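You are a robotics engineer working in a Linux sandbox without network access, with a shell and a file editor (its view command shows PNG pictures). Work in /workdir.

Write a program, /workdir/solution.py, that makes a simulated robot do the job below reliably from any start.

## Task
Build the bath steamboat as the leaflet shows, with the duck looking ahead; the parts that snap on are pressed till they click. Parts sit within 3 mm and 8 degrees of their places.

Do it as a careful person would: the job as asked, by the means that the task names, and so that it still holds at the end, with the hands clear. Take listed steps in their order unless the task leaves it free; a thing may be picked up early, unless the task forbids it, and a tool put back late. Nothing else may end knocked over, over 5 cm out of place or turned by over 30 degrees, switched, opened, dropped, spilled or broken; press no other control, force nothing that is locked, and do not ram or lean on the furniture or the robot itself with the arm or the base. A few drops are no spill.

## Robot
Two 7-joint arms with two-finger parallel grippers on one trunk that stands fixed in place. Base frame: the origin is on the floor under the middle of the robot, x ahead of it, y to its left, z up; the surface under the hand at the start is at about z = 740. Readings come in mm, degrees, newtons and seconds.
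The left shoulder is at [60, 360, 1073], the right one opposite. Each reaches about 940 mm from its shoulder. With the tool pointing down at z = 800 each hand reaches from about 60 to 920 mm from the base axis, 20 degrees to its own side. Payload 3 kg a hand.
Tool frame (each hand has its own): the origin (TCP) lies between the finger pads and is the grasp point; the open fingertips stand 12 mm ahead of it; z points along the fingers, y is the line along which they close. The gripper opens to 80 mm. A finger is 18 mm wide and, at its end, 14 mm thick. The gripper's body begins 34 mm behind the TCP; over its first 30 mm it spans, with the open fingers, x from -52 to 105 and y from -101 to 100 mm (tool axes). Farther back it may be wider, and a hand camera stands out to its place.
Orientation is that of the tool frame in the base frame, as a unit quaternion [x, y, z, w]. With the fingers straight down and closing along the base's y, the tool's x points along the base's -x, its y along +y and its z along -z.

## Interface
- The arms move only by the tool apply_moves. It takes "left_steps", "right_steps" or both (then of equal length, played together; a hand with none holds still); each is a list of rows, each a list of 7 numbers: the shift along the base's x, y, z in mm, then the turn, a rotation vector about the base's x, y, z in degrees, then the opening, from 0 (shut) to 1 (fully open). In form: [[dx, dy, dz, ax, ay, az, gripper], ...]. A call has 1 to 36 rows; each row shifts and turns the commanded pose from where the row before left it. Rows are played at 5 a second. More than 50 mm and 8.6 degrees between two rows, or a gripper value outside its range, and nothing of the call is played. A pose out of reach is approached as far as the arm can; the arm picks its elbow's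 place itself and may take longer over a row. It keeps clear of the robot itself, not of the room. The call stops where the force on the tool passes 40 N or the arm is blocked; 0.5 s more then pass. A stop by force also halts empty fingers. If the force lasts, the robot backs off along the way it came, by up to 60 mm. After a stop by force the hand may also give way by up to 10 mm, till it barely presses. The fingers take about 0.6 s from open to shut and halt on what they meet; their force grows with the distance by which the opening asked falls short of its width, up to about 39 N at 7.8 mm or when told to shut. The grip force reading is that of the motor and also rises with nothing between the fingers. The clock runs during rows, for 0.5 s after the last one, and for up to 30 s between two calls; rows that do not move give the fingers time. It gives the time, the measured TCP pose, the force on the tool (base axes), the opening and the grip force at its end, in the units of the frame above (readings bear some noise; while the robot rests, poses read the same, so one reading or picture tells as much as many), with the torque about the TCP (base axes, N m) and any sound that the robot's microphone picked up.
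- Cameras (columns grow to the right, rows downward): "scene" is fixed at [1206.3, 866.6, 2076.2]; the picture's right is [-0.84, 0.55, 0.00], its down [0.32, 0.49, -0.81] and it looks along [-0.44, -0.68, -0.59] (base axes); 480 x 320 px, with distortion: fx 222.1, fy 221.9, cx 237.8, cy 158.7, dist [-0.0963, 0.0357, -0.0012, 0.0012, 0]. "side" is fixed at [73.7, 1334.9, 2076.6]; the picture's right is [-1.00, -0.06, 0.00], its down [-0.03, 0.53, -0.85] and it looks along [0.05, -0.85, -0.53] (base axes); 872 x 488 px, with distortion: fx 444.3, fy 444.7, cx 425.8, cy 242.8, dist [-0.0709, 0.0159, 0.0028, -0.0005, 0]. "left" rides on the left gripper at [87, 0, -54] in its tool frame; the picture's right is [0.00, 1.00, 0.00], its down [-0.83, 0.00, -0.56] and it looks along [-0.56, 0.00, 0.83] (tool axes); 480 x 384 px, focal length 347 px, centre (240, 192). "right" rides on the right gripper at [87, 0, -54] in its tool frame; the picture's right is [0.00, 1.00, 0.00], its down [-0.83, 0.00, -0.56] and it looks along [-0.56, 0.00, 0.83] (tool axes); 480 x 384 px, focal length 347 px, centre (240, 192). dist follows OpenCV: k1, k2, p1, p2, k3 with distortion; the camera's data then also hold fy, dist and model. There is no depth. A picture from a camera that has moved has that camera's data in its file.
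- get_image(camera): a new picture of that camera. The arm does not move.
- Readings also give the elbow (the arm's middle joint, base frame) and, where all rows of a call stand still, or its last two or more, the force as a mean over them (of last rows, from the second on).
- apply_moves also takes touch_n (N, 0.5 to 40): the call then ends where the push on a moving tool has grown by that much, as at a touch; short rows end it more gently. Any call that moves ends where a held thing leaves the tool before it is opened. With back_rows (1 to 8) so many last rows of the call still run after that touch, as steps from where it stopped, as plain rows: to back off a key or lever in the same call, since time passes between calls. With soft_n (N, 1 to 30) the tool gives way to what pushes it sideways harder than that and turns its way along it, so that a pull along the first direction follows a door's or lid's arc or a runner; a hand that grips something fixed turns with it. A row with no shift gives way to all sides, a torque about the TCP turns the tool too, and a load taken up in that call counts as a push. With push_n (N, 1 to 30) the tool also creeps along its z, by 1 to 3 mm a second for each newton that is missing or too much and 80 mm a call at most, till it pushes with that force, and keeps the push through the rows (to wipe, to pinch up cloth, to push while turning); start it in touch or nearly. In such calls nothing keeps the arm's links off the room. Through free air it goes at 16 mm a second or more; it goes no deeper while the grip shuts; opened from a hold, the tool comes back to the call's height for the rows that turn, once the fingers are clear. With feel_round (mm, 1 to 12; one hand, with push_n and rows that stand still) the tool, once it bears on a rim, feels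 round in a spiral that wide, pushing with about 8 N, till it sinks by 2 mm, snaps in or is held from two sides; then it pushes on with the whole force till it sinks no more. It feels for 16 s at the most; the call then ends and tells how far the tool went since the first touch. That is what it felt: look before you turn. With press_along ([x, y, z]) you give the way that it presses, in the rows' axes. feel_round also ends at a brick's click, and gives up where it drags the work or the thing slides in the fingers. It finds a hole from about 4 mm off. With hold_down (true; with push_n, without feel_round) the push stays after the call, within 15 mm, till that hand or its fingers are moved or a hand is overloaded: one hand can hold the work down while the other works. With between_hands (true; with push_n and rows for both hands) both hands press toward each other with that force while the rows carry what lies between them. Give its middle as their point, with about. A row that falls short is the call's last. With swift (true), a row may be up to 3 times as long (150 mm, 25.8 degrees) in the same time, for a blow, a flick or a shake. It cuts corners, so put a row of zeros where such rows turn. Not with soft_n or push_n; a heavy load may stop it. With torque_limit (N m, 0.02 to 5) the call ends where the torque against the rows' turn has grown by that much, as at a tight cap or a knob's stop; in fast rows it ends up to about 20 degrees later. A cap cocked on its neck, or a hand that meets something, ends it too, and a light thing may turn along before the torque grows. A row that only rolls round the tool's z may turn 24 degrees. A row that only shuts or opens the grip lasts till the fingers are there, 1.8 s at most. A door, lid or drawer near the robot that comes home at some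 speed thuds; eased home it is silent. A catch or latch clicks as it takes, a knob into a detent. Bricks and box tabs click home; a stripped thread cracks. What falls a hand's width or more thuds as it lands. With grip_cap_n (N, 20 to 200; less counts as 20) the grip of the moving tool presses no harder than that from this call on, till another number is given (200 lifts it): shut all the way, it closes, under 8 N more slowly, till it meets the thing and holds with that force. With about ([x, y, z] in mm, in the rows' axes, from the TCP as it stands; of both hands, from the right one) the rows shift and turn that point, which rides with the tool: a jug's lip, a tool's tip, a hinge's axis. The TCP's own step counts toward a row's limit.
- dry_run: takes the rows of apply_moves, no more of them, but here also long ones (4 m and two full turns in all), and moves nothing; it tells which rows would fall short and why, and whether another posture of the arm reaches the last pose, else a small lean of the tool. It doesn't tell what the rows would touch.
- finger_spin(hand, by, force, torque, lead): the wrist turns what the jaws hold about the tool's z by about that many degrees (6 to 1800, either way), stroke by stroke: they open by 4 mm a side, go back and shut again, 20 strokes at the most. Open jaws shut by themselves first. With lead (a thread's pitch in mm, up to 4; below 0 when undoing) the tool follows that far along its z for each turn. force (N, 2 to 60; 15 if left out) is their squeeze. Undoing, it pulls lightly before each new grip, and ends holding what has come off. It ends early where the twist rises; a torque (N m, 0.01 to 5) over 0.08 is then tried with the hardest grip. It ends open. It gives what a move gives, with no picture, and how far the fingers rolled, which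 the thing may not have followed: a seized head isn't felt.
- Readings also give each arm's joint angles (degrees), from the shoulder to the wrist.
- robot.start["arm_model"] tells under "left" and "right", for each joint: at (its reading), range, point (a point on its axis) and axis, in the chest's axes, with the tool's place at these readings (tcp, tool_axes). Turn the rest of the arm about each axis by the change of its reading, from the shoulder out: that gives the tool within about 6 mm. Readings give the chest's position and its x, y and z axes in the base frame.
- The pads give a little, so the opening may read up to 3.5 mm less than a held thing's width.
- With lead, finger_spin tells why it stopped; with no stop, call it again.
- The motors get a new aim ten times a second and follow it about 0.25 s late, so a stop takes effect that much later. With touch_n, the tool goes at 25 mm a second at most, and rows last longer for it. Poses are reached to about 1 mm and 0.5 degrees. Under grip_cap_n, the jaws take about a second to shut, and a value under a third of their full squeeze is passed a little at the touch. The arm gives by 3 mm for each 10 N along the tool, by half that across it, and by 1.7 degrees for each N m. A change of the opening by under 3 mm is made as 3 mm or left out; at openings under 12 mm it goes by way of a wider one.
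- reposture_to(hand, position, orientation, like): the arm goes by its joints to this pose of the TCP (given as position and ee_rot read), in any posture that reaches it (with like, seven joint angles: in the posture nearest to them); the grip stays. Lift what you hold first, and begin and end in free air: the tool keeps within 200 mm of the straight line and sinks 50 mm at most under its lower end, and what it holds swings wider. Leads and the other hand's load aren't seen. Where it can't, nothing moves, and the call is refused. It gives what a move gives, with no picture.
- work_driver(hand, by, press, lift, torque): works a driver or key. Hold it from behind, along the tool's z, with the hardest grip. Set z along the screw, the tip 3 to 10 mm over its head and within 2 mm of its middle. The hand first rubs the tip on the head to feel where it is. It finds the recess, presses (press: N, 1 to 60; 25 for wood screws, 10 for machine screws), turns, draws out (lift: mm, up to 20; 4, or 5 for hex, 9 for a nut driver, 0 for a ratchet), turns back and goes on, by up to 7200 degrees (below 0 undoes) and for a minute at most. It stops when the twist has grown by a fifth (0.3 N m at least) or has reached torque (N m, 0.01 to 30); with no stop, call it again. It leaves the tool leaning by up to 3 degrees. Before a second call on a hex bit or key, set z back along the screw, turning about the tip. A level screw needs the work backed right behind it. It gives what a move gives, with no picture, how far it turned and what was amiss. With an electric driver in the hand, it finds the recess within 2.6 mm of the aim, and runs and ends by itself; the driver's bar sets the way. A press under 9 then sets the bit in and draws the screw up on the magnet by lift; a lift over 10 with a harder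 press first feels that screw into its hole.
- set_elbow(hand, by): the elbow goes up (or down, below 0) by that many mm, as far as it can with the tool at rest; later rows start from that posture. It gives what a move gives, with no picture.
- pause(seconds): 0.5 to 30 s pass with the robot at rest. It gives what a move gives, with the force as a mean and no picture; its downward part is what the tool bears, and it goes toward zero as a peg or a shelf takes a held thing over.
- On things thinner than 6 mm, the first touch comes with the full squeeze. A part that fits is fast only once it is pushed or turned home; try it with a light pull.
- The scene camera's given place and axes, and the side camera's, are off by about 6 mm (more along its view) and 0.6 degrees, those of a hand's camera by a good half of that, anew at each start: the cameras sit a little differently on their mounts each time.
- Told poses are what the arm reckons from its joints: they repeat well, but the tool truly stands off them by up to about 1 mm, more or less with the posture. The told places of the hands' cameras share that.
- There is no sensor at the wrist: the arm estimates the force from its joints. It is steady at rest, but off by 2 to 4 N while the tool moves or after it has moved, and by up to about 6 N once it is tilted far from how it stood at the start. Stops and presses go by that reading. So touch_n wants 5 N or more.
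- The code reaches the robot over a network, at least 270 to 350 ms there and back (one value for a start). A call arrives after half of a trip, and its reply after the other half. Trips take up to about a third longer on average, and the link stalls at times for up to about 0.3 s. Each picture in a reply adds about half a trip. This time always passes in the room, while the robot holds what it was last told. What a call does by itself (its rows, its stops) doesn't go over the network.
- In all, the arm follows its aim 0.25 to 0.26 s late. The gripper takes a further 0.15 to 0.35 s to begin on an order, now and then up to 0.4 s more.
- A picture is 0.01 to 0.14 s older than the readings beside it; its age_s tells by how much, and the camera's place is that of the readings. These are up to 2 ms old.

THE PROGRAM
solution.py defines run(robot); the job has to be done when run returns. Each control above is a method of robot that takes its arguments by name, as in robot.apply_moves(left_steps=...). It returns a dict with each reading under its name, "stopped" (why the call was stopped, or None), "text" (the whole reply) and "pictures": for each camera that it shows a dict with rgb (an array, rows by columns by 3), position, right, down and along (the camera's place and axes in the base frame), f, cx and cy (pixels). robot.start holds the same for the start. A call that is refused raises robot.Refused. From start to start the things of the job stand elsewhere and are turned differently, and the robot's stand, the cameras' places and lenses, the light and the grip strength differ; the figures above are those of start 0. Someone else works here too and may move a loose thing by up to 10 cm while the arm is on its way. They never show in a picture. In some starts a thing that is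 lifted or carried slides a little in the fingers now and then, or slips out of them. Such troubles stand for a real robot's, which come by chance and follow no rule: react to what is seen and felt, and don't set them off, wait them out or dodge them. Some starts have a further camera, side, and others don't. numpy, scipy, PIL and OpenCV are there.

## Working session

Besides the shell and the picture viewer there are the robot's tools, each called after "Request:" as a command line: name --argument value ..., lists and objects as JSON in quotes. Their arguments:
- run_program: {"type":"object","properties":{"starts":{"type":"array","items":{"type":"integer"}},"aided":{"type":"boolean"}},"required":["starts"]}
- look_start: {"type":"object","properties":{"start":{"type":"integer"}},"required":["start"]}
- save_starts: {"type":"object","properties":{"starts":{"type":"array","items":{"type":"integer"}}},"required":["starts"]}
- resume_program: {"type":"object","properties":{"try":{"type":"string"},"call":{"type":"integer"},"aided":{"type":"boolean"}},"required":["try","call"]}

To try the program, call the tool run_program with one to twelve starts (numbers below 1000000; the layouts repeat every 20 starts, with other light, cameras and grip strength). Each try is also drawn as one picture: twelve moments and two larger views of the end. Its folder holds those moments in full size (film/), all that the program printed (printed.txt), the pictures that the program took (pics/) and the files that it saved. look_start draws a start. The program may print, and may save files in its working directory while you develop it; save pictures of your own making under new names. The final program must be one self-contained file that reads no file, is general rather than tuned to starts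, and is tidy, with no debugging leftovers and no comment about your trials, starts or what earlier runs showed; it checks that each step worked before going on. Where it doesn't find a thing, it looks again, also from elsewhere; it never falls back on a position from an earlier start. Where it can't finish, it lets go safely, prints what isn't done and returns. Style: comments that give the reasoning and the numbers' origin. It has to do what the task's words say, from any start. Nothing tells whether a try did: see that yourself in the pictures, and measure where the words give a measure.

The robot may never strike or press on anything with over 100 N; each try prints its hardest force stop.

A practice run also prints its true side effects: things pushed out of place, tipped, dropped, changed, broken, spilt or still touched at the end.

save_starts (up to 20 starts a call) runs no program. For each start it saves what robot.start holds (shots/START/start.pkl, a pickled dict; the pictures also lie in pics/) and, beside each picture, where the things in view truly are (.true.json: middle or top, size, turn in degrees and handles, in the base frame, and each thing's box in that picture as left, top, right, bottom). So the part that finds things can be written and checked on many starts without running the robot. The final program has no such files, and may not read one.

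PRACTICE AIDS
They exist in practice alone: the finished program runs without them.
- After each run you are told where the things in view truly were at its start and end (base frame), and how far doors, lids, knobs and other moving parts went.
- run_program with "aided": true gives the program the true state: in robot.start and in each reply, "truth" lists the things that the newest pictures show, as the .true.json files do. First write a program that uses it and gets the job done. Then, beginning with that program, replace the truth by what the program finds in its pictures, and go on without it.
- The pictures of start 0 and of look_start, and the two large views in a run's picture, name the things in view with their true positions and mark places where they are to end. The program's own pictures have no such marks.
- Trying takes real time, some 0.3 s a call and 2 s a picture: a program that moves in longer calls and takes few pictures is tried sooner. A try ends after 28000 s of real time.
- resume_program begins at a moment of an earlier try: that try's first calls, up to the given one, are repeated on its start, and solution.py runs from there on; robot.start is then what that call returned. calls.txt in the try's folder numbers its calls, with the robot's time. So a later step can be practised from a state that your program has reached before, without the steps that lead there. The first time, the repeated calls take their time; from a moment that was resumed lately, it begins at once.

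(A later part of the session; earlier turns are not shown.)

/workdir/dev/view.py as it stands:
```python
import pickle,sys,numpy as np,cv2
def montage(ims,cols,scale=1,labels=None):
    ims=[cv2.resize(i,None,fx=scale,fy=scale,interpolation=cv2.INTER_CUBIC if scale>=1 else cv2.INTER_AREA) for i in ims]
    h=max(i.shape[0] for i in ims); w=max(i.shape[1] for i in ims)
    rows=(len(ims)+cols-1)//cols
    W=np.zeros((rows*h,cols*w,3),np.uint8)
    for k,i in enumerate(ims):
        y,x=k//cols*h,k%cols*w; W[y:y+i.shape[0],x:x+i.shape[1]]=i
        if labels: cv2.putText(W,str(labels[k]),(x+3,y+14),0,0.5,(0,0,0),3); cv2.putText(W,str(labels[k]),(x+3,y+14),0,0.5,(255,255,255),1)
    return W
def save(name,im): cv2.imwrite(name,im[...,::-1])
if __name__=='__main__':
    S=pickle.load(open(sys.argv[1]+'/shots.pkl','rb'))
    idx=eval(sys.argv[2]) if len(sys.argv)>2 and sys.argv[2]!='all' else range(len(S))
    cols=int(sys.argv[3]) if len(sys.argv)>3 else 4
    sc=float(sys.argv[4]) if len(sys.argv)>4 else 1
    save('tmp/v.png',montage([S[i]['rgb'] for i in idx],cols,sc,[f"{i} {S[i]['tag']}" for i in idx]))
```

```bash
cd /workdir && ls runs/003_start0/pics runs/003_start0 && ls runs
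```

```text
runs/003_start0:
calls.txt
film
film.png
pics
printed.txt
shots.pkl
solution.py

runs/003_start0/pics:
000_left.json
000_left.png
000_right.json
000_right.png
000_scene.json
000_scene.png
000_side.json
000_side.png
003_right.json
003_right.png
006_right.json
006_right.png
008_right.json
008_right.png
010_right.json
010_right.png
013_right.json
013_right.png
015_right.json
015_right.png
017_right.json
017_right.png
020_right.json
020_right.png
022_right.json
022_right.png
002_start1
003_start0
004_start0
005_start0
006_start0
007_start0
008_start4
009_start0
009_start1
009_start10
009_start2
009_start3
009_start5
009_start6
009_start7
009_start8
009_start9
010_start11
010_start12
010_start13
010_start14
010_start15
010_start16
010_start17
010_start18
010_start19
011_start0
```

```bash
cd /workdir && python dev/view.py runs/003_start0 all 3 1.2 && python -c "
import cv2;print(cv2.imread('tmp/v.png').shape)"
```

```text
(1383, 1728, 3)
```

View /workdir/tmp/v.png

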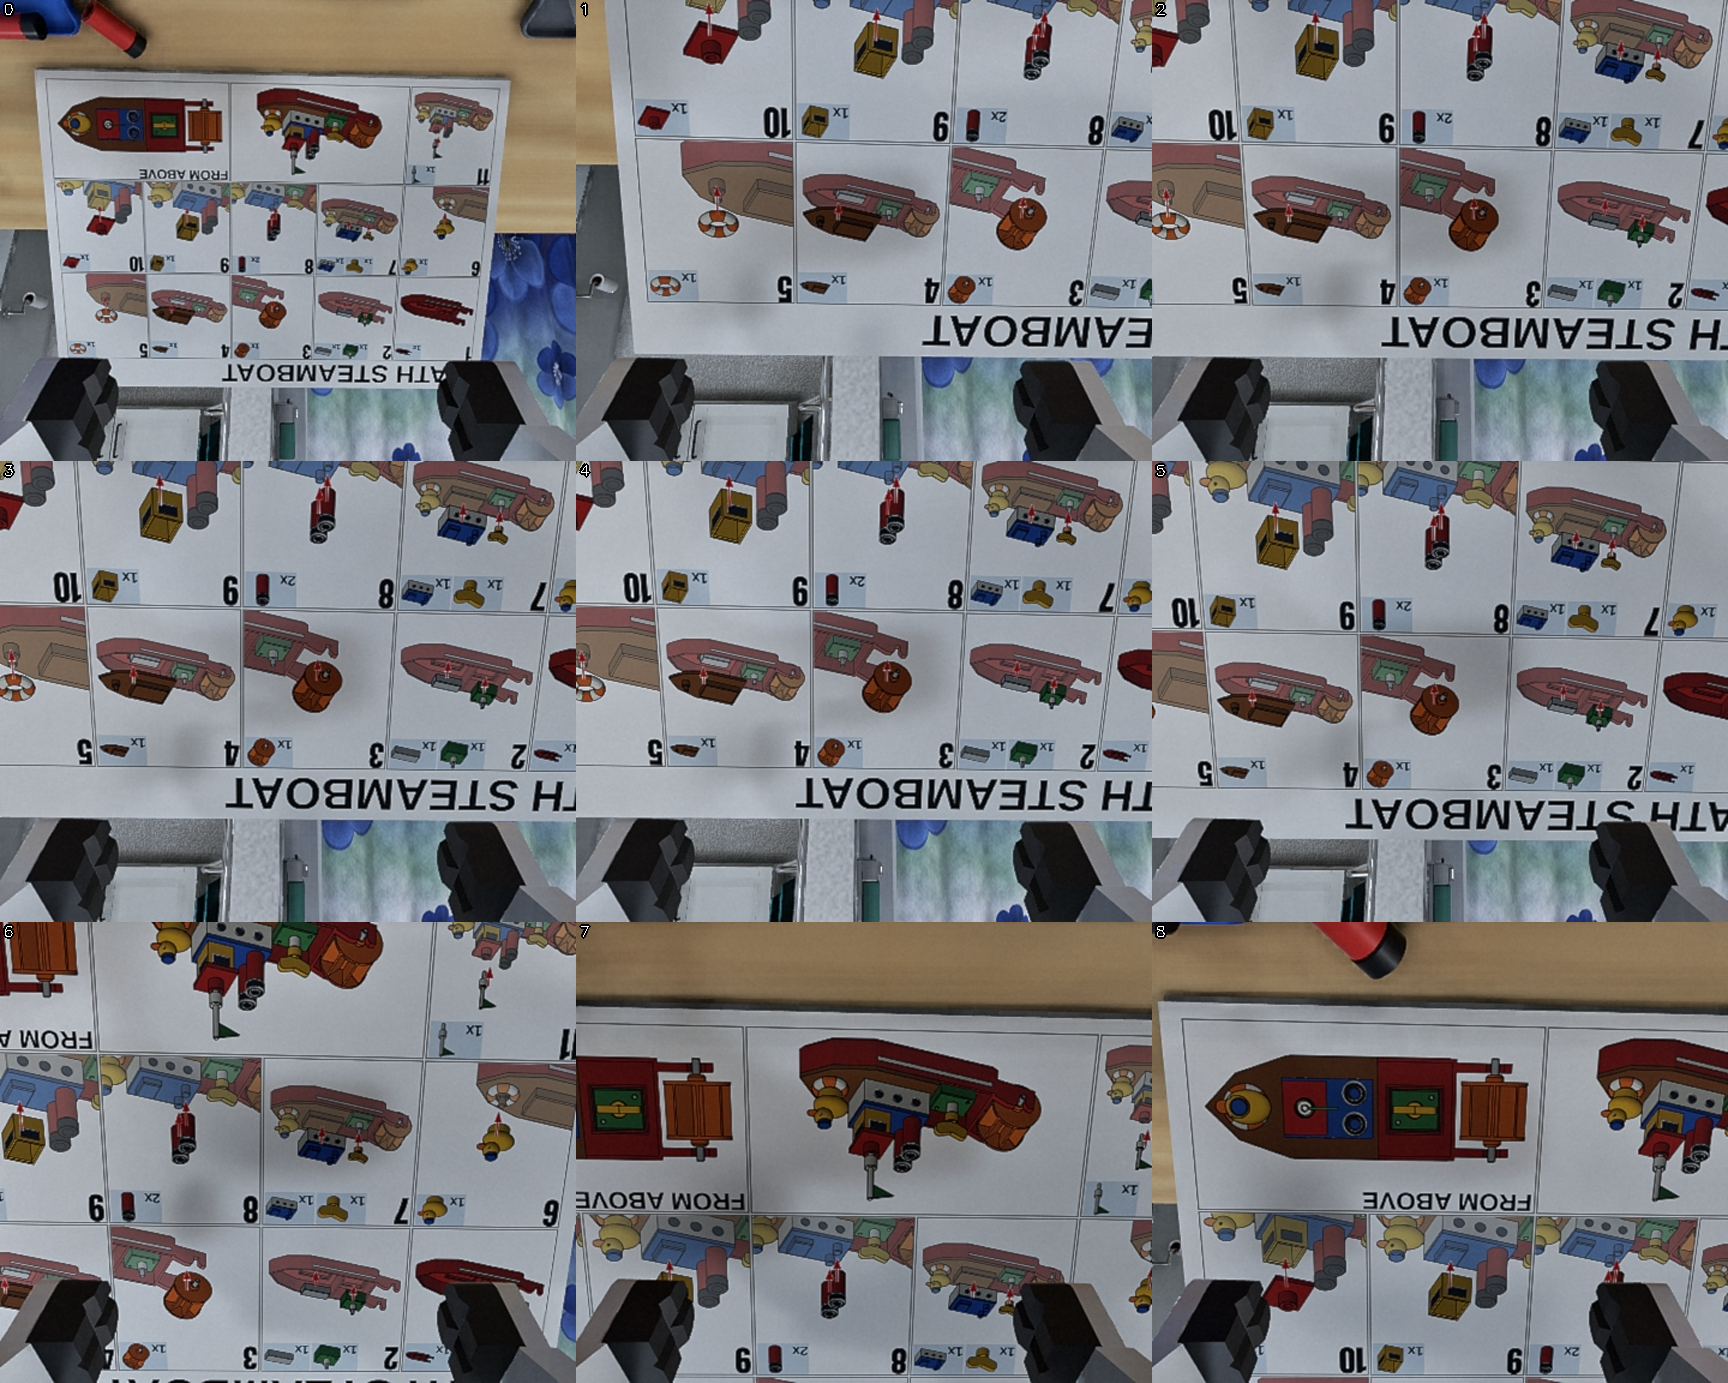

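```bash
cd /workdir && sleep 200; cat tmp/plan6_19.txt; mkdir -p bak && cp -r src bak/src_2000
```

```text
6 (69s) stay 3.4 c1.1 [640. -20.] -120 | duck:r table c12.0 w41 1 | duck:r hand c5.5 w36 42 m1.6@112 w27 home0.1 | winder:l hand c6.2 w34 -16 m1.5@105 w5 home0.0 | stack:r table c9.4 w44 -23 | stack:r hand c3.4 w17 -0 m1.0@66 w18 home0.0 | stack:r table c7.0 w18 -30 | mast:r table c11.6 w70 0 | mast:r hand c4.0 w13 -3 m1.1@56 w6 home0.0
7 (51s) stay 20.5 c0.9 [620. 100.] -90 | duck:r hand c6.6 w36 -14 m1.5@107 w27 home0.1 | winder:l hand c5.0 w14 -3 m1.5@109 w5 home0.0 | stack:r table c9.4 w44 -15 | stack:r hand c3.4 w17 0 m1.0@62 w18 home0.0 | stack:r hand c3.4 w17 -0 m1.0@62 w18 home0.1 | mast NONE
8 (42s) stay 12.9 c0.5 [620. -40.] -90 | ballast:l home c4.3 w20 -1 | duck:r hand c6.9 w36 44 m1.5@112 w27 home0.6 | winder:l hand c7.7 w34 -17 m1.5@100 w5 home0.0 | stack:r table c11.9 w17 -23 tw25 | stack:r hand c3.4 w17 0 m1.0@66 w18 home0.0 | stack:r hand c6.0 w17 -14 m1.2@60 w18 home0.1 | mast:r table c11.3 w70 -6 | mast:r hand c3.5 w13 -20 m1.5@106 w6 home0.0
9 (42s) stay 8.8 c1.4 [620. -80.] -90 | ballast:l table c7.3 w50 -0 | duck:r hand c8.5 w36 -11 m1.5@113 w27 home0.3 | stack:r table c9.3 w44 -23 | stack:r hand c3.4 w17 0 m1.0@66 w18 home0.0 | stack:r hand c7.1 w17 -15 m1.0@60 w18 home0.1 | mast:r table c19.2 w13 41 tw40 | mast:r hand c4.1 w13 -11 m1.4@58 w6 home0.0
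10 (45s) stay 13.2 c4.5 [680. -20.] -120 | ballast:l table c7.3 w50 -1 | duck:r hand c6.5 w36 -14 m1.6@107 w27 home0.1 | winder:l hand c6.4 w14 -5 m1.3@70 w34 home0.0 | stack:r table c13.8 w18 -30 tw25 | stack:r table c10.0 w44 23 | stack:r hand c3.4 w17 0 m1.7@102 w18 home0.1 | mast:r hand c4.1 w13 -3 m1.8@92 w6 home0.0
11 (37s) stay 12.6 c0.5 [620. -40.] -90 | ballast:l table c7.3 w50 -2 | duck:r table c7.3 w36 -34 | stack:r hand c9.5 w17 38 tw25 m1.6@108 w18 home0.0 | stack:r hand c5.9 w17 -14 m1.0@64 w18 home0.1 | mast:r table c15.3 w13 19 tw40 | mast:r hand c5.1 w13 -11 m1.0@54 w6 home0.0
12 (56s) stay 17.1 c0.3 [620.  60.] -90 | ballast:l table c7.3 w50 -0 | duck:r hand c13.6 w36 48 tw13 m1.5@114 w27 home0.1 | stack:r table c10.2 w44 15 | stack:r hand c3.4 w17 -0 m1.3@66 w18 home0.0 | stack:r table c9.2 w44 -15 | stack:r hand c3.4 w17 -0 m1.3@66 w18 home0.1 | mast:r hand c11.6 w13 -32 tw40 m2.1@97 w6 home0.0
13 (39s) stay 13.1 c0.4 [620.   0.] -90 | ballast:l table c10.0 w50 -9 tw13 | duck:r hand c7.6 w36 -14 m1.5@108 w27 home0.1 | stack:r hand c4.3 w17 -23 m1.5@111 w18 home0.0 | stack:r table c11.6 w44 -16 tw13 | stack:r hand c3.4 w17 -0 m1.1@66 w18 home0.1 | mast:r table c13.1 w70 -19 tw13 | mast:r hand c3.4 w13 -2 m1.5@92 w6 home0.0
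```

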